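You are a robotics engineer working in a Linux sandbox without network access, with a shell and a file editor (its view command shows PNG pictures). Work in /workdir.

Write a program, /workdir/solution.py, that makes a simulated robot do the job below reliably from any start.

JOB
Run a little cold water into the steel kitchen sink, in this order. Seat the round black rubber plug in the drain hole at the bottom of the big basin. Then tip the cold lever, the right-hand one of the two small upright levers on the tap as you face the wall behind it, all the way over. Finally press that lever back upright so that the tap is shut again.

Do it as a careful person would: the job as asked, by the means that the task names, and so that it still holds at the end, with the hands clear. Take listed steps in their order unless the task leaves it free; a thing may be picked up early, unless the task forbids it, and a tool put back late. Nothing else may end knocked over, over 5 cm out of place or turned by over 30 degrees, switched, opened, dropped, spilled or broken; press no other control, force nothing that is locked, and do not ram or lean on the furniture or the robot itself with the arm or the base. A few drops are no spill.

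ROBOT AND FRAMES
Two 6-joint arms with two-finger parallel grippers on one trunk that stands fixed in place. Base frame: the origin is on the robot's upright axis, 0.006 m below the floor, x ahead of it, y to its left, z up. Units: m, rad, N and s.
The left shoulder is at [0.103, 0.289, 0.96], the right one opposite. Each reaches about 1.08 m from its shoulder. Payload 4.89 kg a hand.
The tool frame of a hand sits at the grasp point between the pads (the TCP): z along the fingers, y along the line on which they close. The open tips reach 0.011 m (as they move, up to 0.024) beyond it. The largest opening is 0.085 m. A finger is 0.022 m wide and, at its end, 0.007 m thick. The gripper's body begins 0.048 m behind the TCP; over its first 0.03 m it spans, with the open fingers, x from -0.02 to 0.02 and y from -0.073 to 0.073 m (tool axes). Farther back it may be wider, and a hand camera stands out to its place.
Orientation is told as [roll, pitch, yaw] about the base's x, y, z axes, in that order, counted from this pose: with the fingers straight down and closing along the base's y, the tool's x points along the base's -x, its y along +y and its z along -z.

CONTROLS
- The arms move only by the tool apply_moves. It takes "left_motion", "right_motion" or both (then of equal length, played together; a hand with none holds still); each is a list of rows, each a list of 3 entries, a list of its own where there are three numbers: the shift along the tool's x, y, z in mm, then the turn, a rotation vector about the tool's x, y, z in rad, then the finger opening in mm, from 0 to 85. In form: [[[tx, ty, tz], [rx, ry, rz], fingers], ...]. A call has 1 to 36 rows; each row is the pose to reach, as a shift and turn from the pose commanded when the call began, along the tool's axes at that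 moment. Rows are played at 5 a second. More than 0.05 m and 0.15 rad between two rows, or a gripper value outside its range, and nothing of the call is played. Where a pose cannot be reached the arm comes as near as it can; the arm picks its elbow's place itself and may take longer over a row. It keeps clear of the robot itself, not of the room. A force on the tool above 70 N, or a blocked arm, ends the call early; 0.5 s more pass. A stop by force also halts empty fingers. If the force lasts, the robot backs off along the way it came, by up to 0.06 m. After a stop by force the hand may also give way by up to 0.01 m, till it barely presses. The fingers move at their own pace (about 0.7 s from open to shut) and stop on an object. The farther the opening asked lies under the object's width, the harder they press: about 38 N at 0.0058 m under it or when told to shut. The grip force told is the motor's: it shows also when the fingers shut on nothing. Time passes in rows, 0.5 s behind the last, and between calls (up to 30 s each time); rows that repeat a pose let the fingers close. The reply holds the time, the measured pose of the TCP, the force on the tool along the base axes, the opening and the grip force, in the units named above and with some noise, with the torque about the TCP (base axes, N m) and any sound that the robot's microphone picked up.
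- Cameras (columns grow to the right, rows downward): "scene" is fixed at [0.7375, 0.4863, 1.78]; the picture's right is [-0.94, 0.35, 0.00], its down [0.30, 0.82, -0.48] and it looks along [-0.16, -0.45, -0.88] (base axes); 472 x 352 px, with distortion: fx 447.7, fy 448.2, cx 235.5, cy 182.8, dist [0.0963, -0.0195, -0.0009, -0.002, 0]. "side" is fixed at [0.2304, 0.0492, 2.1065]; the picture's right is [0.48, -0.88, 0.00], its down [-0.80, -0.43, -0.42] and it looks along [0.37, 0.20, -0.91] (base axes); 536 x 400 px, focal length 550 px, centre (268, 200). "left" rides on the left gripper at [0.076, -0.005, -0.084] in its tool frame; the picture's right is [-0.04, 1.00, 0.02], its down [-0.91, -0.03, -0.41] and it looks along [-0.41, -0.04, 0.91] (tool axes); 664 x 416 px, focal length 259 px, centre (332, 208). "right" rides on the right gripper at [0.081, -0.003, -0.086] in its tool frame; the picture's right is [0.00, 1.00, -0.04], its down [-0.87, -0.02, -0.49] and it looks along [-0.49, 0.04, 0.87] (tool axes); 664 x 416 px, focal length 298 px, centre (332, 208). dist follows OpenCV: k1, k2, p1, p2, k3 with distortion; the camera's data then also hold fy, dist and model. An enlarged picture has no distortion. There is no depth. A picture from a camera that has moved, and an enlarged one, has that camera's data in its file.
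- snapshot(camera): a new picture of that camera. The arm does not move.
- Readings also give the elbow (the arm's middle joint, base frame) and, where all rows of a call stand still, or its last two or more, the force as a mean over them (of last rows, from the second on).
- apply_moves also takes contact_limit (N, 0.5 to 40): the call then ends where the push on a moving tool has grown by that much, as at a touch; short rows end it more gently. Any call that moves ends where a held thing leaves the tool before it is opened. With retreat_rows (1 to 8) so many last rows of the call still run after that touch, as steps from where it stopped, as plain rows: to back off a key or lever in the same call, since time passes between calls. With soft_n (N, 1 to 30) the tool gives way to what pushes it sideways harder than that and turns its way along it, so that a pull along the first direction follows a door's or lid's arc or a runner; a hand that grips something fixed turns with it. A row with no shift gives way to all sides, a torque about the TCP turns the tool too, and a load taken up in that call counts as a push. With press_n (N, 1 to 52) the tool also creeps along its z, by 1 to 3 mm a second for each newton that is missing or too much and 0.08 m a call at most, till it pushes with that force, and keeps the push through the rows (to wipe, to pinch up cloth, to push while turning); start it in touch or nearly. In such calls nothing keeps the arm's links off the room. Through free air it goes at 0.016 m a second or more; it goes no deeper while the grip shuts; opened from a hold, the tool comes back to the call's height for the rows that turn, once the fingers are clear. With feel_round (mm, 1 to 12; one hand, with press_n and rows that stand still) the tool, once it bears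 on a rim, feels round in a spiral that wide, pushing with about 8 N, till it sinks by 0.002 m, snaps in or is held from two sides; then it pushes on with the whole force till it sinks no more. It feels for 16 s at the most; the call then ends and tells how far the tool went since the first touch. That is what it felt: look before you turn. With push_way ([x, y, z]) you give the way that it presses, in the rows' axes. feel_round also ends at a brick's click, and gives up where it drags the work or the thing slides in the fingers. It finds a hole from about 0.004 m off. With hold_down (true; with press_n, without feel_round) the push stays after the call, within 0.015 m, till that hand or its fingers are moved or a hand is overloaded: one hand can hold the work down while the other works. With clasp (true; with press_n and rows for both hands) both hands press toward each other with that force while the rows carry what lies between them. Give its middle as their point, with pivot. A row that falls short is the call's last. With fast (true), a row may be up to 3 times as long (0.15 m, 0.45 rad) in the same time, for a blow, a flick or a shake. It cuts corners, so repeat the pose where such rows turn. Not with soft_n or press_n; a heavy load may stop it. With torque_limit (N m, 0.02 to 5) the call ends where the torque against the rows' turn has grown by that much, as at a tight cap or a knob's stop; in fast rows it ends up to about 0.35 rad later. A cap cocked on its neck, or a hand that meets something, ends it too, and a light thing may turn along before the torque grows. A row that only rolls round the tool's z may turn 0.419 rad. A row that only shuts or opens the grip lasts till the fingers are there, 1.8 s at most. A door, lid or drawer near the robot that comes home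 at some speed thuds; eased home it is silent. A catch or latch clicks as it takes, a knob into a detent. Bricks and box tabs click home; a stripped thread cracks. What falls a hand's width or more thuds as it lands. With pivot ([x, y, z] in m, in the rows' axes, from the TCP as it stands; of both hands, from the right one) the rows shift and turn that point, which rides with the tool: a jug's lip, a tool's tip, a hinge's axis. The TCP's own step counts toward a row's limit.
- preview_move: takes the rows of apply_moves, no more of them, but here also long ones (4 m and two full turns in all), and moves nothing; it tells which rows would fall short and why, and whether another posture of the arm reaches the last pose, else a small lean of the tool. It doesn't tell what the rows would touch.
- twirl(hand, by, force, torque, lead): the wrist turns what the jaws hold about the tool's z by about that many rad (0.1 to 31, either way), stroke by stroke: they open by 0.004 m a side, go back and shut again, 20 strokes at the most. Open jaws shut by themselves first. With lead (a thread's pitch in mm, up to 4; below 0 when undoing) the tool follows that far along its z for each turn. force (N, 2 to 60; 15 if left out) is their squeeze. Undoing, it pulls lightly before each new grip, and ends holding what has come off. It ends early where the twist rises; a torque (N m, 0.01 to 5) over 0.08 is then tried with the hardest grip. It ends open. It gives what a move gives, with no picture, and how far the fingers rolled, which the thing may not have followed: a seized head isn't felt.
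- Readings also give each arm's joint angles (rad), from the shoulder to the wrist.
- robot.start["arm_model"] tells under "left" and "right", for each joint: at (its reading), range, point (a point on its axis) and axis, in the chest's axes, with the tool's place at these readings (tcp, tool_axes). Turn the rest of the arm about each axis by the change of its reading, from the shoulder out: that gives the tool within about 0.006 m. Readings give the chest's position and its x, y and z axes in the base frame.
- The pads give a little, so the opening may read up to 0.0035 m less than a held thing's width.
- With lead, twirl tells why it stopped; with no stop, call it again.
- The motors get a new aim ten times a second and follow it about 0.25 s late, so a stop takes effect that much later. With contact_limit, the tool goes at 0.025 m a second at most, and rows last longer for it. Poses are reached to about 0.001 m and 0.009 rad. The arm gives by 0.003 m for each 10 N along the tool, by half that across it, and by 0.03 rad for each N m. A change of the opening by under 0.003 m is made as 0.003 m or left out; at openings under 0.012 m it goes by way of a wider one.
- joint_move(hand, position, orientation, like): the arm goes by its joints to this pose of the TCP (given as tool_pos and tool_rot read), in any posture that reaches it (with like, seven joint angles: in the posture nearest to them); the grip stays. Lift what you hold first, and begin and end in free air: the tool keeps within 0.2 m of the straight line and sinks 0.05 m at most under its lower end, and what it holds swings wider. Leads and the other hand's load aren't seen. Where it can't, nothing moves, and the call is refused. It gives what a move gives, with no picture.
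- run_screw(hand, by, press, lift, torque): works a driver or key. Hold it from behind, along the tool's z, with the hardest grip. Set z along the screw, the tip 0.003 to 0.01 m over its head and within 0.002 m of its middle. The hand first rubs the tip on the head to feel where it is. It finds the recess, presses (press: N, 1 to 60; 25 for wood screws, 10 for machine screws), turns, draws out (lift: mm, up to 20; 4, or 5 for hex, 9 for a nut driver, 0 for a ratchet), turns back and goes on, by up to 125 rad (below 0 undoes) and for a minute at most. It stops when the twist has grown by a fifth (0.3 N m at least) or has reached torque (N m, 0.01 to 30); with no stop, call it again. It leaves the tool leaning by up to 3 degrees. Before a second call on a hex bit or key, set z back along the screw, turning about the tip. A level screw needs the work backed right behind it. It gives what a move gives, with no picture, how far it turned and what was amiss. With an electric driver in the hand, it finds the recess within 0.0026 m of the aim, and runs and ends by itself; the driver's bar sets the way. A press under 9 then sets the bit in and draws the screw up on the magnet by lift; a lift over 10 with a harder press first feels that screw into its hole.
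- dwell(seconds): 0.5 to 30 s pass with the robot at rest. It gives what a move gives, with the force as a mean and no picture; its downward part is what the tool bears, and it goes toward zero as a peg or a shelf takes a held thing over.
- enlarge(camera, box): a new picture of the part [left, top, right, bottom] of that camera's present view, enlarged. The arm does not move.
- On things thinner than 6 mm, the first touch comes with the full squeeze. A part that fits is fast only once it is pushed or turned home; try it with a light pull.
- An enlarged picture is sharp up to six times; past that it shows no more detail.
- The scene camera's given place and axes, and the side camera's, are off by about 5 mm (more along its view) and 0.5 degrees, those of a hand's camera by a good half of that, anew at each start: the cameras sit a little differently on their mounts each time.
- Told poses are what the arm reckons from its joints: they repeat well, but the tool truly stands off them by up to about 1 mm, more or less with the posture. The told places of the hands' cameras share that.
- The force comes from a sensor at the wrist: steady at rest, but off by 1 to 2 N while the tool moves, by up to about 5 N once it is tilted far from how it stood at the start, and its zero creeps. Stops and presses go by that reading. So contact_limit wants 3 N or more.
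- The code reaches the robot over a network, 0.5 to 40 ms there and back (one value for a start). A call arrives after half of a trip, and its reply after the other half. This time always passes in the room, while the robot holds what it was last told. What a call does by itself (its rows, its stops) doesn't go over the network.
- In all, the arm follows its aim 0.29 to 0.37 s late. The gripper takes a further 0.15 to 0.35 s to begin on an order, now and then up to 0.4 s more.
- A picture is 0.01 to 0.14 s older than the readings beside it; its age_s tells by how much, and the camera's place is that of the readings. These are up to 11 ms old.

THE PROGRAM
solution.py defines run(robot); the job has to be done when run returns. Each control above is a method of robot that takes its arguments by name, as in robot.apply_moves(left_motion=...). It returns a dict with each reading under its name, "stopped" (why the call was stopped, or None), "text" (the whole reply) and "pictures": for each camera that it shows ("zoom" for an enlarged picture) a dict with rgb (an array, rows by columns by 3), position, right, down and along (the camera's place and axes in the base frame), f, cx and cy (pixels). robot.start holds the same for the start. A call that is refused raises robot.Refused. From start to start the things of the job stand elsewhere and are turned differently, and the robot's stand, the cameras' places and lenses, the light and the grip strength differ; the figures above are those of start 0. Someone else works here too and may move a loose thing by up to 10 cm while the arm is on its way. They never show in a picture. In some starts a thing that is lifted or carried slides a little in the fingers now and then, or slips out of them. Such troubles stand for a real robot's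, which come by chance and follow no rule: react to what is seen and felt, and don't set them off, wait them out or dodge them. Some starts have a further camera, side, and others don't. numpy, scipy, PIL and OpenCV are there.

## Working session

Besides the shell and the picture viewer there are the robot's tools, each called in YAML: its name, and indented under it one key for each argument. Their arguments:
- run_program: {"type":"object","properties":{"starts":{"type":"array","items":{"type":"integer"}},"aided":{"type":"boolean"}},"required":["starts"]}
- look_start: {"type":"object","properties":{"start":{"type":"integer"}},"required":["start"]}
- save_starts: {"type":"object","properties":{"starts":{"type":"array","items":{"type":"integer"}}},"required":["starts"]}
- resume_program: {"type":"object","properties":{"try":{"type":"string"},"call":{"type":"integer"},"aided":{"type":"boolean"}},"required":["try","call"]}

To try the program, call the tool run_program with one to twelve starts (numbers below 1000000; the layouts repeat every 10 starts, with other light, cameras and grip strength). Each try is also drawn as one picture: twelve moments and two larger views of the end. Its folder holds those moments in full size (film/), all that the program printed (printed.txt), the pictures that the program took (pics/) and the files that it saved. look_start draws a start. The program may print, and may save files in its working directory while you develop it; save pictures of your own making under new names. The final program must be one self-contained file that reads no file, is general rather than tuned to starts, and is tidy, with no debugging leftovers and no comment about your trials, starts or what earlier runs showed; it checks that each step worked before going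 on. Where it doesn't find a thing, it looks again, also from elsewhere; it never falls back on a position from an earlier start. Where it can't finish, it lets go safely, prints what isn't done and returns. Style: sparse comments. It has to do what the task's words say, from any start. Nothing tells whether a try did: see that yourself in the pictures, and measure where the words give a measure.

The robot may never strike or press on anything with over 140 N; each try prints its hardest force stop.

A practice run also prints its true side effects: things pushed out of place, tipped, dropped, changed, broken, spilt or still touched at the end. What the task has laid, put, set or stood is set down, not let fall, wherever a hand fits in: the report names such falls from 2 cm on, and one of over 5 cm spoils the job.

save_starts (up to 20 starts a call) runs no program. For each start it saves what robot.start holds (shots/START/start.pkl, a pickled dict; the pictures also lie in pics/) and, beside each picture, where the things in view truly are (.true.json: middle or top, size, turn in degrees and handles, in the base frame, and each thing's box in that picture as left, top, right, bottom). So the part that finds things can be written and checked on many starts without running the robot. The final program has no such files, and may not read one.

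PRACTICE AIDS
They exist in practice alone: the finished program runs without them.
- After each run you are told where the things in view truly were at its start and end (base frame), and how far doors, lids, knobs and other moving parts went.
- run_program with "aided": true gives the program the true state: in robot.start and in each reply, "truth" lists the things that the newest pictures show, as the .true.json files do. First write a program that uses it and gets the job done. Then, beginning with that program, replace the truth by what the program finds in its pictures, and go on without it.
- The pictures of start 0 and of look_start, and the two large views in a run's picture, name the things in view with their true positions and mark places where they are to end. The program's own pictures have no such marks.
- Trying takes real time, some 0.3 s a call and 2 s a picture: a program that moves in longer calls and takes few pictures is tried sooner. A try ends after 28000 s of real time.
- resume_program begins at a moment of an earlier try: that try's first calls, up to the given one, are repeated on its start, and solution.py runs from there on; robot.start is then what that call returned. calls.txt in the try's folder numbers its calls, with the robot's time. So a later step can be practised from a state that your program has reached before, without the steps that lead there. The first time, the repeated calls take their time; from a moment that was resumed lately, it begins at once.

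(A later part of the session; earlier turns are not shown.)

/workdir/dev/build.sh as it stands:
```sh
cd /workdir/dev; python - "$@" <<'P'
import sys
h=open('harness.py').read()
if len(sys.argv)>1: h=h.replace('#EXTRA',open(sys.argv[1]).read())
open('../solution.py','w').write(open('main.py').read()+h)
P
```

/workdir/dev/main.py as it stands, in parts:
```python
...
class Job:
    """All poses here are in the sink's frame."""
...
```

run_program:
  starts: [416,82]
  aided: true

```text
start 416: the program ran to its end; ended at 116 s after 85 calls; force stops 0; side effects: spilled 3 ml or g; picture: runs/031_start416/film.png
truly, at the start (base frame, m): sink plug middle [0.712, 0.183, 0.906], turned 167.0 degrees; kitchen plug hole top [0.695, -0.082, 0.758], turned -83.0 degrees; cold tap lever middle [0.909, 0.065, 0.968], turned to 0.0 degrees (shut 0.0, open 75.0); kitchen tap spout middle [0.87, 0.05, 1.138], turned to 0.0 degrees (shut -35.0, open 20.0); back plate knob middle [0.389, 0.409, 0.871], turned to 0.0 degrees (shut 0.0, open 210.0); hot tap lever middle [0.901, 0.129, 0.968], turned to 0.0 degrees (shut 0.0, open 75.0); front plate knob middle [0.379, 0.487, 0.872], turned to 0.0 degrees (shut 0.0, open 210.0)
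truly, at the end (base frame, m): sink plug middle [0.696, -0.083, 0.771], turned 166.0 degrees; kitchen plug hole top [0.695, -0.082, 0.758], turned -83.0 degrees; cold tap lever middle [0.909, 0.065, 0.968], turned to -0.0 degrees (shut 0.0, open 75.0); kitchen tap spout middle [0.87, 0.05, 1.138], turned to -0.0 degrees (shut -35.0, open 20.0); hot tap lever middle [0.901, 0.129, 0.968], turned to 0.0 degrees (shut 0.0, open 75.0); sponge middle [0.97, -0.107, 0.936]; dish cloth middle [0.98, 0.097, 0.922], its own corners [[0.899, 0.172, 0.914], [0.934, 0.001, 0.912], [1.042, 0.015, 0.929], [1.018, 0.194, 0.93]], 55% lying open; dish brush middle [1.03, -0.183, 1.04], turned -95.0 degrees
truly, parts that move: cold tap lever turns from 0 (shut) to 75 (open) degrees: 0 at the start, 0 to 75 on the way, -0 at the end; kitchen tap spout turns from -35 (shut) to 20 (open) degrees: 0 at the start, 0 to 0 on the way, -0 at the end; back plate knob turns from 0 (shut) to 210 (open) degrees: 0 at the start, 0 to 0 on the way, 0 at the end; hot tap lever turns from 0 (shut) to 75 (open) degrees: 0 at the start, 0 to 0 on the way, 0 at the end; front plate knob turns from 0 (shut) to 210 (open) degrees: 0 at the start, 0 to 0 on the way, 0 at the end; sink cupboard door turns from 0 (shut) to 105 (open) degrees: 0 at the start, 0 to 0 on the way, 0 at the end

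start 82: the program ran to its end; ended at 102 s after 70 calls; force stops 0; side effects: spilled 3 ml or g; picture: runs/031_start82/film.png
truly, at the start (base frame, m): sink plug middle [0.569, 0.1, 0.896], turned -164.0 degrees; kitchen plug hole top [0.615, -0.161, 0.749], turned -96.0 degrees; cold tap lever middle [0.856, -0.064, 0.959], turned to 0.0 degrees (shut 0.0, open 75.0); back plate knob middle [0.421, 0.383, 0.862], turned to 0.0 degrees (shut 0.0, open 210.0); front plate knob middle [0.429, 0.462, 0.862], turned to 0.0 degrees (shut 0.0, open 210.0); kitchen tap spout middle [0.815, -0.071, 1.129], turned to 0.0 degrees (shut -35.0, open 20.0); dish brush middle [0.88, -0.358, 1.031], turned -71.0 degrees; hot tap lever middle [0.862, 0.001, 0.959], turned to 0.0 degrees (shut 0.0, open 75.0)
truly, at the end (base frame, m): sink plug middle [0.613, -0.162, 0.761], turned -164.0 degrees; kitchen plug hole top [0.615, -0.161, 0.749], turned -96.0 degrees; cold tap lever middle [0.856, -0.064, 0.959], turned to -0.0 degrees (shut 0.0, open 75.0); kitchen tap spout middle [0.815, -0.071, 1.129], turned to -0.0 degrees (shut -35.0, open 20.0); hot tap lever middle [0.862, 0.001, 0.959], turned to 0.0 degrees (shut 0.0, open 75.0); sponge middle [0.878, -0.245, 0.926]; dish cloth middle [0.933, -0.048, 0.913], its own corners [[0.869, 0.043, 0.905], [0.867, -0.132, 0.903], [0.975, -0.141, 0.92], [0.99, 0.039, 0.921]], 55% lying open; dish brush middle [0.88, -0.358, 1.031], turned -71.0 degrees
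truly, parts that move: cold tap lever turns from 0 (shut) to 75 (open) degrees: 0 at the start, 0 to 75 on the way, -0 at the end; back plate knob turns from 0 (shut) to 210 (open) degrees: 0 at the start, 0 to 0 on the way, 0 at the end; front plate knob turns from 0 (shut) to 210 (open) degrees: 0 at the start, 0 to 0 on the way, 0 at the end; kitchen tap spout turns from -35 (shut) to 20 (open) degrees: 0 at the start, 0 to 0 on the way, -0 at the end; hot tap lever turns from 0 (shut) to 75 (open) degrees: 0 at the start, 0 to 0 on the way, 0 at the end; sink cupboard door turns from 0 (shut) to 105 (open) degrees: 0 at the start, 0 to 0 on the way, 0 at the end
```

```bash
cd /workdir && for s in 416 82; do grep -E "lever|place_plug|seated|END" runs/031_start$s/log.txt | cut -c1-150; echo; done; cat runs/031_start82/printed.txt
```

```text
  51.6 place_plug l [-0.0004 -0.0005  0.0486] F [-0.2, -0.1, -0.3] 0.0176  
  56.8 place_plug l [ 0.0004 -0.0008  0.0335] F [-0.4, 0.0, 1.1] 0.0176 stopped in row 23 (left hand): the force on the tool changed by as much as  
  57.6 place_plug l [ 0.0005 -0.0009  0.0335] F [2.4, -0.9, -0.1] 0.0176  
  59.1 place_plug l [-0.0005 -0.0006  0.0326] F [-0.3, -0.6, 0.1] 0.0408  
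  60.2 place_plug l [-0.001  -0.0005  0.0915] F [-0.1, -0.1, -0.4] 0.0408  
STEP place_plug True 
STEP plug_is_seated True ((array([ 0.0007, -0.0011,  0.    ]), np.float64(0.8229729336146124)), array([ 0.001, -0.001,  0.013]))
  65.3 work_lever l [0.072  0.1058 0.2719] F [2.8, -3.7, 0.9] 0.0276  
  66.6 work_lever l [0.1721 0.1359 0.291 ] F [2.8, -3.5, 1.2] 0.0276  
STEP seen_lever_angle 0 0.0
  67.6 work_lever l [0.1863 0.1288 0.2799] F [3.2, -3.4, 1.4] 0.0276  
  70.1 work_lever l [0.2142 0.1159 0.2541] F [2.8, -3.4, 0.8] 0.0276  
  73.8 push_lever l [0.1731 0.1228 0.2263] F [5.2, -7.5, 5.7] 0.0284  
  77.2 push_lever l [0.1696 0.1228 0.2178] F [4.7, -4.2, 2.9] 0.028 stopped in row 15 (left hand): the force on the tool changed by as much as  
STEP push_lever (np.int64(75), True) 
  80.2 work_lever l [0.1813 0.1131 0.2407] F [0.9, -2.7, -3.1] 0.0284  
  81.0 work_lever l [0.1797 0.1149 0.2378] F [3.3, -4.3, 0.7] 0.0276  
  82.9 work_lever l [0.1703 0.1355 0.2915] F [3.3, -3.3, 0.7] 0.0276  
STEP seen_lever_angle 63 62.0
  84.1 work_lever l [0.1494 0.1409 0.2534] F [3.6, -3.4, 0.8] 0.0276  
  86.3 work_lever l [0.1775 0.1238 0.2302] F [3.2, -3.8, 0.8] 0.0276  
  89.2 work_lever l [0.1935 0.1191 0.256 ] F [0.6, -2.7, -3.6] 0.0284  
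  90.2 work_lever l [0.1914 0.12   0.2534] F [3.6, -3.8, 0.9] 0.0276  
  91.8 work_lever l [0.1729 0.1368 0.292 ] F [3.2, -3.4, 0.4] 0.0276  
STEP seen_lever_angle 36 36.7
  93.2 work_lever l [0.1608 0.1359 0.2681] F [3.2, -3.6, 1.5] 0.0276  
  95.5 work_lever l [0.1888 0.1183 0.2444] F [2.9, -3.7, 0.8] 0.0276  
  98.1 work_lever l [0.2037 0.1184 0.2641] F [-0.9, -2.1, -2.1] 0.0284  
  99.2 work_lever l [0.2025 0.1185 0.2614] F [3.3, -3.1, 1.1] 0.0276  
  100.6 work_lever l [0.1724 0.1366 0.2921] F [3.1, -3.7, 0.6] 0.0276  
STEP seen_lever_angle 18 18.1
  101.6 work_lever l [0.173  0.1324 0.2762] F [3.5, -3.7, 0.8] 0.0276  
  103.9 work_lever l [0.2015 0.1172 0.252 ] F [3.6, -3.3, 0.8] 0.0276  
  105.4 push_lever l [0.2047 0.1178 0.2652] F [-1.6, -3.7, -0.5] 0.0284  
  108.1 push_lever l [0.2153 0.1173 0.2688] F [0.1, -2.8, 0.7] 0.028 stopped in row 11 (left hand): the force on the tool changed by as much as  
STEP push_lever (np.int64(0), True) 
  109.2 work_lever l [0.2122 0.1183 0.2655] F [3.3, -3.8, 0.9] 0.0276  
  110.7 work_lever l [0.1732 0.1367 0.2929] F [3.6, -3.3, 0.7] 0.0276  
STEP seen_lever_angle 0 -0.0
STEP plug_is_seated True ((array([ 0.0004, -0.0016,  0.    ]), np.float64(0.6386870120068853)), array([ 0.001, -0.001,  0.013]))
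END [] [ 0.6947 -0.0815  0.7593  0.1198  0.0005  0.0006  0.0007 -0.0031  0.0029  0.0008]

  35.5 place_plug l [-0.0002 -0.      0.0489] F [-0.6, -0.4, -0.5] 0.0176  
  40.8 place_plug l [ 0.0003 -0.0004  0.0322] F [0.1, 0.0, 0.0] 0.0172 stopped in row 22 (left hand): the force on the tool changed by as much as  
  41.7 place_plug l [ 0.0004 -0.0004  0.0322] F [0.9, -3.0, -0.9] 0.0172  
  43.0 place_plug l [0.0005 0.0003 0.0312] F [-0.1, -0.2, 0.2] 0.0405  
  44.2 place_plug l [-0.0001  0.0004  0.0902] F [-0.3, 0.1, -0.3] 0.0405  
STEP place_plug True 
STEP plug_is_seated True ((array([-0.0013, -0.0007,  0.    ]), np.float64(0.8324668240136338)), array([-0.002, -0.001,  0.012]))
  49.4 work_lever l [0.0722 0.1063 0.272 ] F [0.8, -1.4, -1.1] 0.0284  
  50.8 work_lever l [0.172  0.1367 0.2913] F [1.2, -1.7, -1.0] 0.0284  
STEP seen_lever_angle 0 0.0
  51.8 work_lever l [0.1865 0.13   0.28  ] F [1.0, -0.6, -1.3] 0.0284  
  54.4 work_lever l [0.214  0.1171 0.2543] F [-1.2, 0.2, 0.2] 0.0284  
  58.1 push_lever l [0.1742 0.124  0.2268] F [3.1, -5.7, 3.0] 0.0293  
  61.5 push_lever l [0.1705 0.1243 0.2182] F [2.0, -3.0, 1.6] 0.0288 stopped in row 14 (left hand): the force on the tool changed by as much as  
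STEP push_lever (np.int64(75), True) 
  64.5 work_lever l [0.1815 0.114  0.2405] F [-0.4, -1.3, -4.5] 0.0288  
  65.6 work_lever l [0.1792 0.1147 0.2378] F [1.7, -1.6, -1.0] 0.0284  
  67.6 work_lever l [0.1727 0.1368 0.2919] F [0.8, -1.4, -1.7] 0.0284  
STEP seen_lever_angle 63 62.4
  68.9 work_lever l [0.149  0.1419 0.2525] F [1.7, -1.5, -0.8] 0.0284  
  71.2 work_lever l [0.1776 0.124  0.2295] F [1.3, -1.3, -0.9] 0.0284  
  74.0 work_lever l [0.1932 0.1199 0.2554] F [-2.1, 0.2, -4.7] 0.0293  
  75.2 work_lever l [0.1921 0.121  0.2527] F [1.9, -1.0, -1.3] 0.0284  
  76.9 work_lever l [0.173  0.1372 0.2918] F [0.7, -1.0, -1.9] 0.0284  
STEP seen_lever_angle 39 38.1
  78.3 work_lever l [0.1592 0.1365 0.2661] F [1.6, -1.4, -1.0] 0.0284  
  80.8 work_lever l [0.1874 0.1191 0.2428] F [1.6, -1.4, -0.8] 0.0284  
  83.5 work_lever l [0.2036 0.1191 0.2636] F [-3.0, 0.6, -3.7] 0.0293  
  84.4 work_lever l [0.2027 0.1202 0.2609] F [1.3, -1.4, -1.3] 0.0284  
  85.9 work_lever l [0.1717 0.1356 0.2922] F [1.5, -1.5, -1.4] 0.0284  
STEP seen_lever_angle 18 17.9
  87.0 work_lever l [0.1722 0.1315 0.2762] F [1.6, -1.5, -0.8] 0.0284  
  89.4 work_lever l [0.1999 0.1167 0.2518] F [1.4, -0.9, -1.0] 0.0284  
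  90.9 push_lever l [0.2042 0.1169 0.2644] F [-3.1, 2.5, -3.4] 0.0293  
  93.6 push_lever l [0.2139 0.1164 0.268 ] F [-1.4, 1.0, -1.3] 0.0288 stopped in row 11 (left hand): the force on the tool changed by as much as  
STEP push_lever (np.int64(1), True) 
  94.8 work_lever l [0.2117 0.1175 0.266 ] F [1.3, -0.7, -1.2] 0.0284  
  96.3 work_lever l [0.1725 0.1367 0.2924] F [1.3, -1.3, -1.1] 0.0284  
STEP seen_lever_angle 0 -0.0
STEP plug_is_seated True ((array([-0.0029, -0.0007,  0.    ]), np.float64(0.6233154203916692)), array([-0.002, -0.001,  0.012]))
END [] [ 0.6155 -0.1621  0.7492 -0.0995  0.0036 -0.0025 -0.0011 -0.0042 -0.0061 -0.0009]
```

View /workdir/runs/031_start82/film.png

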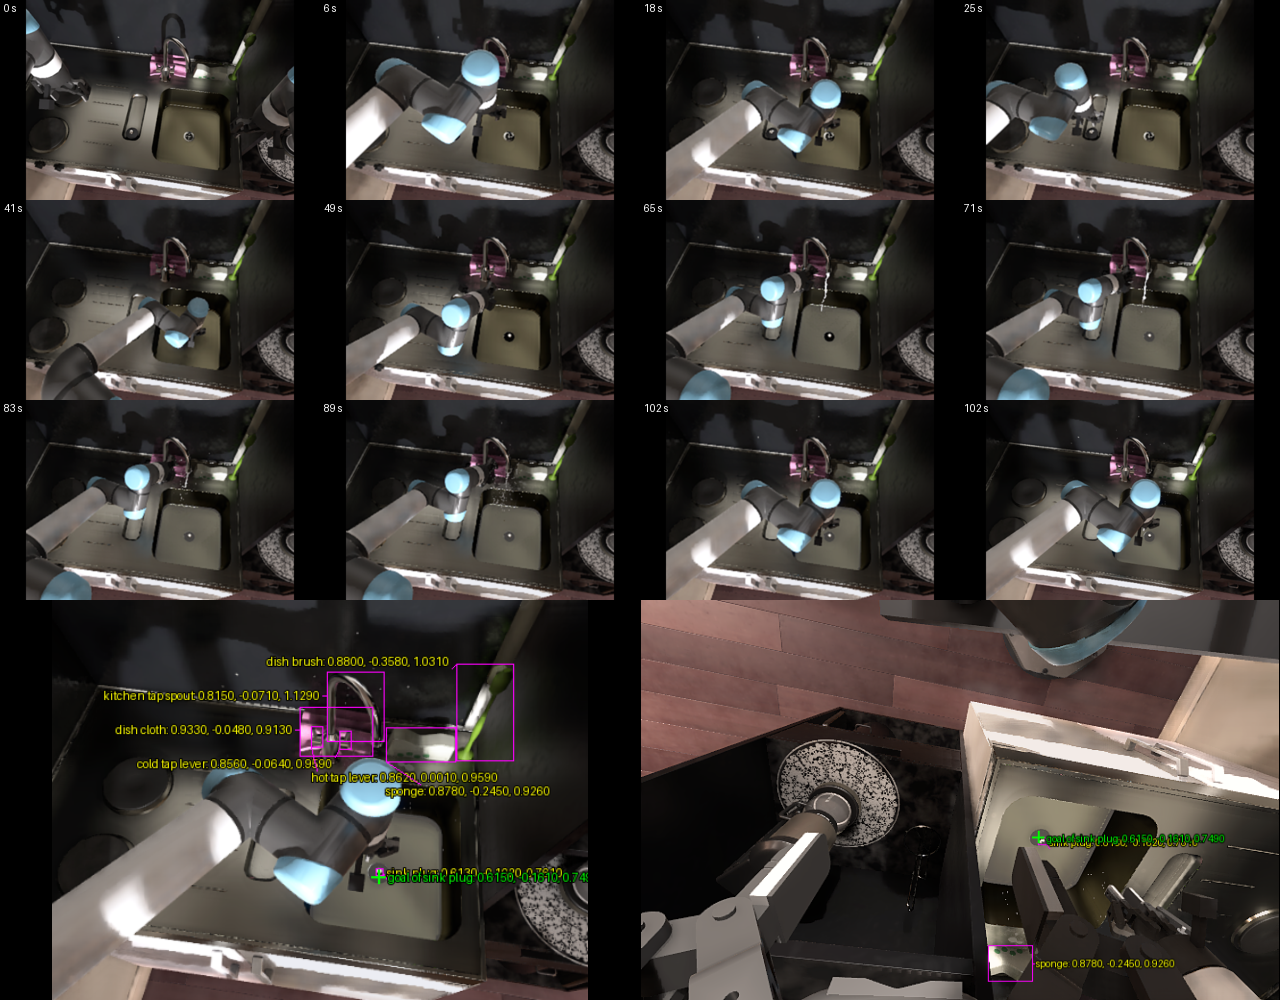

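```bash
cd /workdir/dev && cat > x_dwell.py <<'E'
_push = Job.push_lever
def _long(self, angle, way):
    r = _push(self, angle, way)
    if way > 0: self.robot.r.dwell(seconds=6)
    return r
Job.push_lever = _long
E
sh build.sh x_dwell.py
```

```text
(no output)
```

run_program:
  starts: [416,82,307]
  aided: true

```text
start 416: the program ran to its end; ended at 81 s after 53 calls; force stops 0; side effects: none; picture: runs/032_start416/film.png
truly, at the start (base frame, m): sink plug middle [0.712, 0.183, 0.906], turned 167.0 degrees; kitchen plug hole top [0.695, -0.082, 0.758], turned -83.0 degrees; cold tap lever middle [0.909, 0.065, 0.968], turned to 0.0 degrees (shut 0.0, open 75.0); kitchen tap spout middle [0.87, 0.05, 1.138], turned to 0.0 degrees (shut -35.0, open 20.0); back plate knob middle [0.389, 0.409, 0.871], turned to 0.0 degrees (shut 0.0, open 210.0); hot tap lever middle [0.901, 0.129, 0.968], turned to 0.0 degrees (shut 0.0, open 75.0); front plate knob middle [0.379, 0.487, 0.872], turned to 0.0 degrees (shut 0.0, open 210.0)
truly, at the end (base frame, m): sink plug middle [0.696, -0.082, 0.771], turned 167.0 degrees; kitchen plug hole top [0.695, -0.082, 0.758], turned -83.0 degrees; cold tap lever middle [0.909, 0.065, 0.968], turned to -0.0 degrees (shut 0.0, open 75.0); kitchen tap spout middle [0.87, 0.05, 1.138], turned to 0.0 degrees (shut -35.0, open 20.0); hot tap lever middle [0.901, 0.129, 0.968], turned to 0.0 degrees (shut 0.0, open 75.0); sponge middle [0.97, -0.107, 0.936]; dish cloth middle [0.98, 0.097, 0.922], its own corners [[0.899, 0.172, 0.914], [0.934, 0.001, 0.912], [1.042, 0.015, 0.929], [1.018, 0.194, 0.93]], 55% lying open; dish brush middle [1.03, -0.183, 1.04], turned -95.0 degrees
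truly, parts that move: cold tap lever turns from 0 (shut) to 75 (open) degrees: 0 at the start, 0 to 75 on the way, -0 at the end; kitchen tap spout turns from -35 (shut) to 20 (open) degrees: 0 at the start, 0 to 0 on the way, 0 at the end; back plate knob turns from 0 (shut) to 210 (open) degrees: 0 at the start, 0 to 0 on the way, 0 at the end; hot tap lever turns from 0 (shut) to 75 (open) degrees: 0 at the start, 0 to 0 on the way, 0 at the end; front plate knob turns from 0 (shut) to 210 (open) degrees: 0 at the start, 0 to 0 on the way, 0 at the end; sink cupboard door turns from 0 (shut) to 105 (open) degrees: 0 at the start, 0 to 0 on the way, 0 at the end

start 82: the program ran to its end; ended at 84 s after 53 calls; force stops 0; side effects: none; picture: runs/032_start82/film.png
truly, at the start (base frame, m): sink plug middle [0.569, 0.1, 0.896], turned -164.0 degrees; kitchen plug hole top [0.615, -0.161, 0.749], turned -96.0 degrees; cold tap lever middle [0.856, -0.064, 0.959], turned to 0.0 degrees (shut 0.0, open 75.0); back plate knob middle [0.421, 0.383, 0.862], turned to 0.0 degrees (shut 0.0, open 210.0); front plate knob middle [0.429, 0.462, 0.862], turned to 0.0 degrees (shut 0.0, open 210.0); kitchen tap spout middle [0.815, -0.071, 1.129], turned to 0.0 degrees (shut -35.0, open 20.0); dish brush middle [0.88, -0.358, 1.031], turned -71.0 degrees; hot tap lever middle [0.862, 0.001, 0.959], turned to 0.0 degrees (shut 0.0, open 75.0)
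truly, at the end (base frame, m): sink plug middle [0.613, -0.162, 0.761], turned -164.0 degrees; kitchen plug hole top [0.615, -0.161, 0.749], turned -96.0 degrees; cold tap lever middle [0.856, -0.064, 0.959], turned to 0.0 degrees (shut 0.0, open 75.0); kitchen tap spout middle [0.815, -0.071, 1.129], turned to -0.0 degrees (shut -35.0, open 20.0); hot tap lever middle [0.862, 0.001, 0.959], turned to 0.0 degrees (shut 0.0, open 75.0); sponge middle [0.878, -0.245, 0.926]; dish cloth middle [0.933, -0.048, 0.913], its own corners [[0.869, 0.043, 0.905], [0.867, -0.132, 0.903], [0.975, -0.141, 0.92], [0.99, 0.039, 0.921]], 55% lying open; dish brush middle [0.88, -0.358, 1.031], turned -71.0 degrees
truly, parts that move: cold tap lever turns from 0 (shut) to 75 (open) degrees: 0 at the start, 0 to 75 on the way, 0 at the end; back plate knob turns from 0 (shut) to 210 (open) degrees: 0 at the start, 0 to 0 on the way, 0 at the end; front plate knob turns from 0 (shut) to 210 (open) degrees: 0 at the start, 0 to 0 on the way, 0 at the end; kitchen tap spout turns from -35 (shut) to 20 (open) degrees: 0 at the start, 0 to 0 on the way, -0 at the end; hot tap lever turns from 0 (shut) to 75 (open) degrees: 0 at the start, 0 to 0 on the way, 0 at the end; sink cupboard door turns from 0 (shut) to 105 (open) degrees: 0 at the start, 0 to 0 on the way, 0 at the end

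start 307: the program ran to its end; ended at 80 s after 53 calls; force stops 0; side effects: none; picture: runs/032_start307/film.png
truly, at the start (base frame, m): sink plug middle [0.917, 0.54, 0.901], turned -83.0 degrees; kitchen plug hole top [0.857, 0.28, 0.754], turned -92.0 degrees; cold tap lever middle [1.091, 0.391, 0.964], turned to 0.0 degrees (shut 0.0, open 75.0); microwave door middle [0.837, -0.193, 1.307], turned to 0.0 degrees (shut 0.0, open 96.0); back plate knob middle [0.631, 0.813, 0.866], turned to 0.0 degrees (shut 0.0, open 210.0)
truly, at the end (base frame, m): sink plug middle [0.859, 0.281, 0.766], turned -83.0 degrees; kitchen plug hole top [0.857, 0.28, 0.754], turned -92.0 degrees; cold tap lever middle [1.091, 0.391, 0.964], turned to -0.0 degrees (shut 0.0, open 75.0); kitchen tap spout middle [1.051, 0.383, 1.134], turned to 0.0 degrees (shut -35.0, open 20.0); hot tap lever middle [1.094, 0.456, 0.964], turned to 0.0 degrees (shut 0.0, open 75.0); sponge middle [1.124, 0.212, 0.931]; dish brush middle [1.1, 0.107, 1.035], turned -86.0 degrees; dish cloth middle [1.167, 0.412, 0.917], its own corners [[1.098, 0.499, 0.91], [1.106, 0.325, 0.907], [1.215, 0.322, 0.925], [1.22, 0.502, 0.925]], 55% lying open; microwave door middle [0.837, -0.193, 1.307], turned to 0.0 degrees (shut 0.0, open 96.0)
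truly, parts that move: cold tap lever turns from 0 (shut) to 75 (open) degrees: 0 at the start, 0 to 75 on the way, -0 at the end; microwave door turns from 0 (shut) to 96 (open) degrees: 0 at the start, 0 to 0 on the way, 0 at the end; back plate knob turns from 0 (shut) to 210 (open) degrees: 0 at the start, 0 to 0 on the way, 0 at the end; kitchen tap spout turns from -35 (shut) to 20 (open) degrees: 0 at the start, 0 to 0 on the way, 0 at the end; hot tap lever turns from 0 (shut) to 75 (open) degrees: 0 at the start, 0 to 0 on the way, 0 at the end; sink cupboard door turns from 0 (shut) to 105 (open) degrees: 0 at the start, 0 to 0 on the way, 0 at the end
```

```bash
cd /workdir && cp dev/main.py solution.py && grep -cE "truth|_log|pickle" solution.py; awk 'length>120' solution.py; md5sum solution.py
```

```text
0
5766f43772d68fc93af1ec88d2b2af17  solution.py
```

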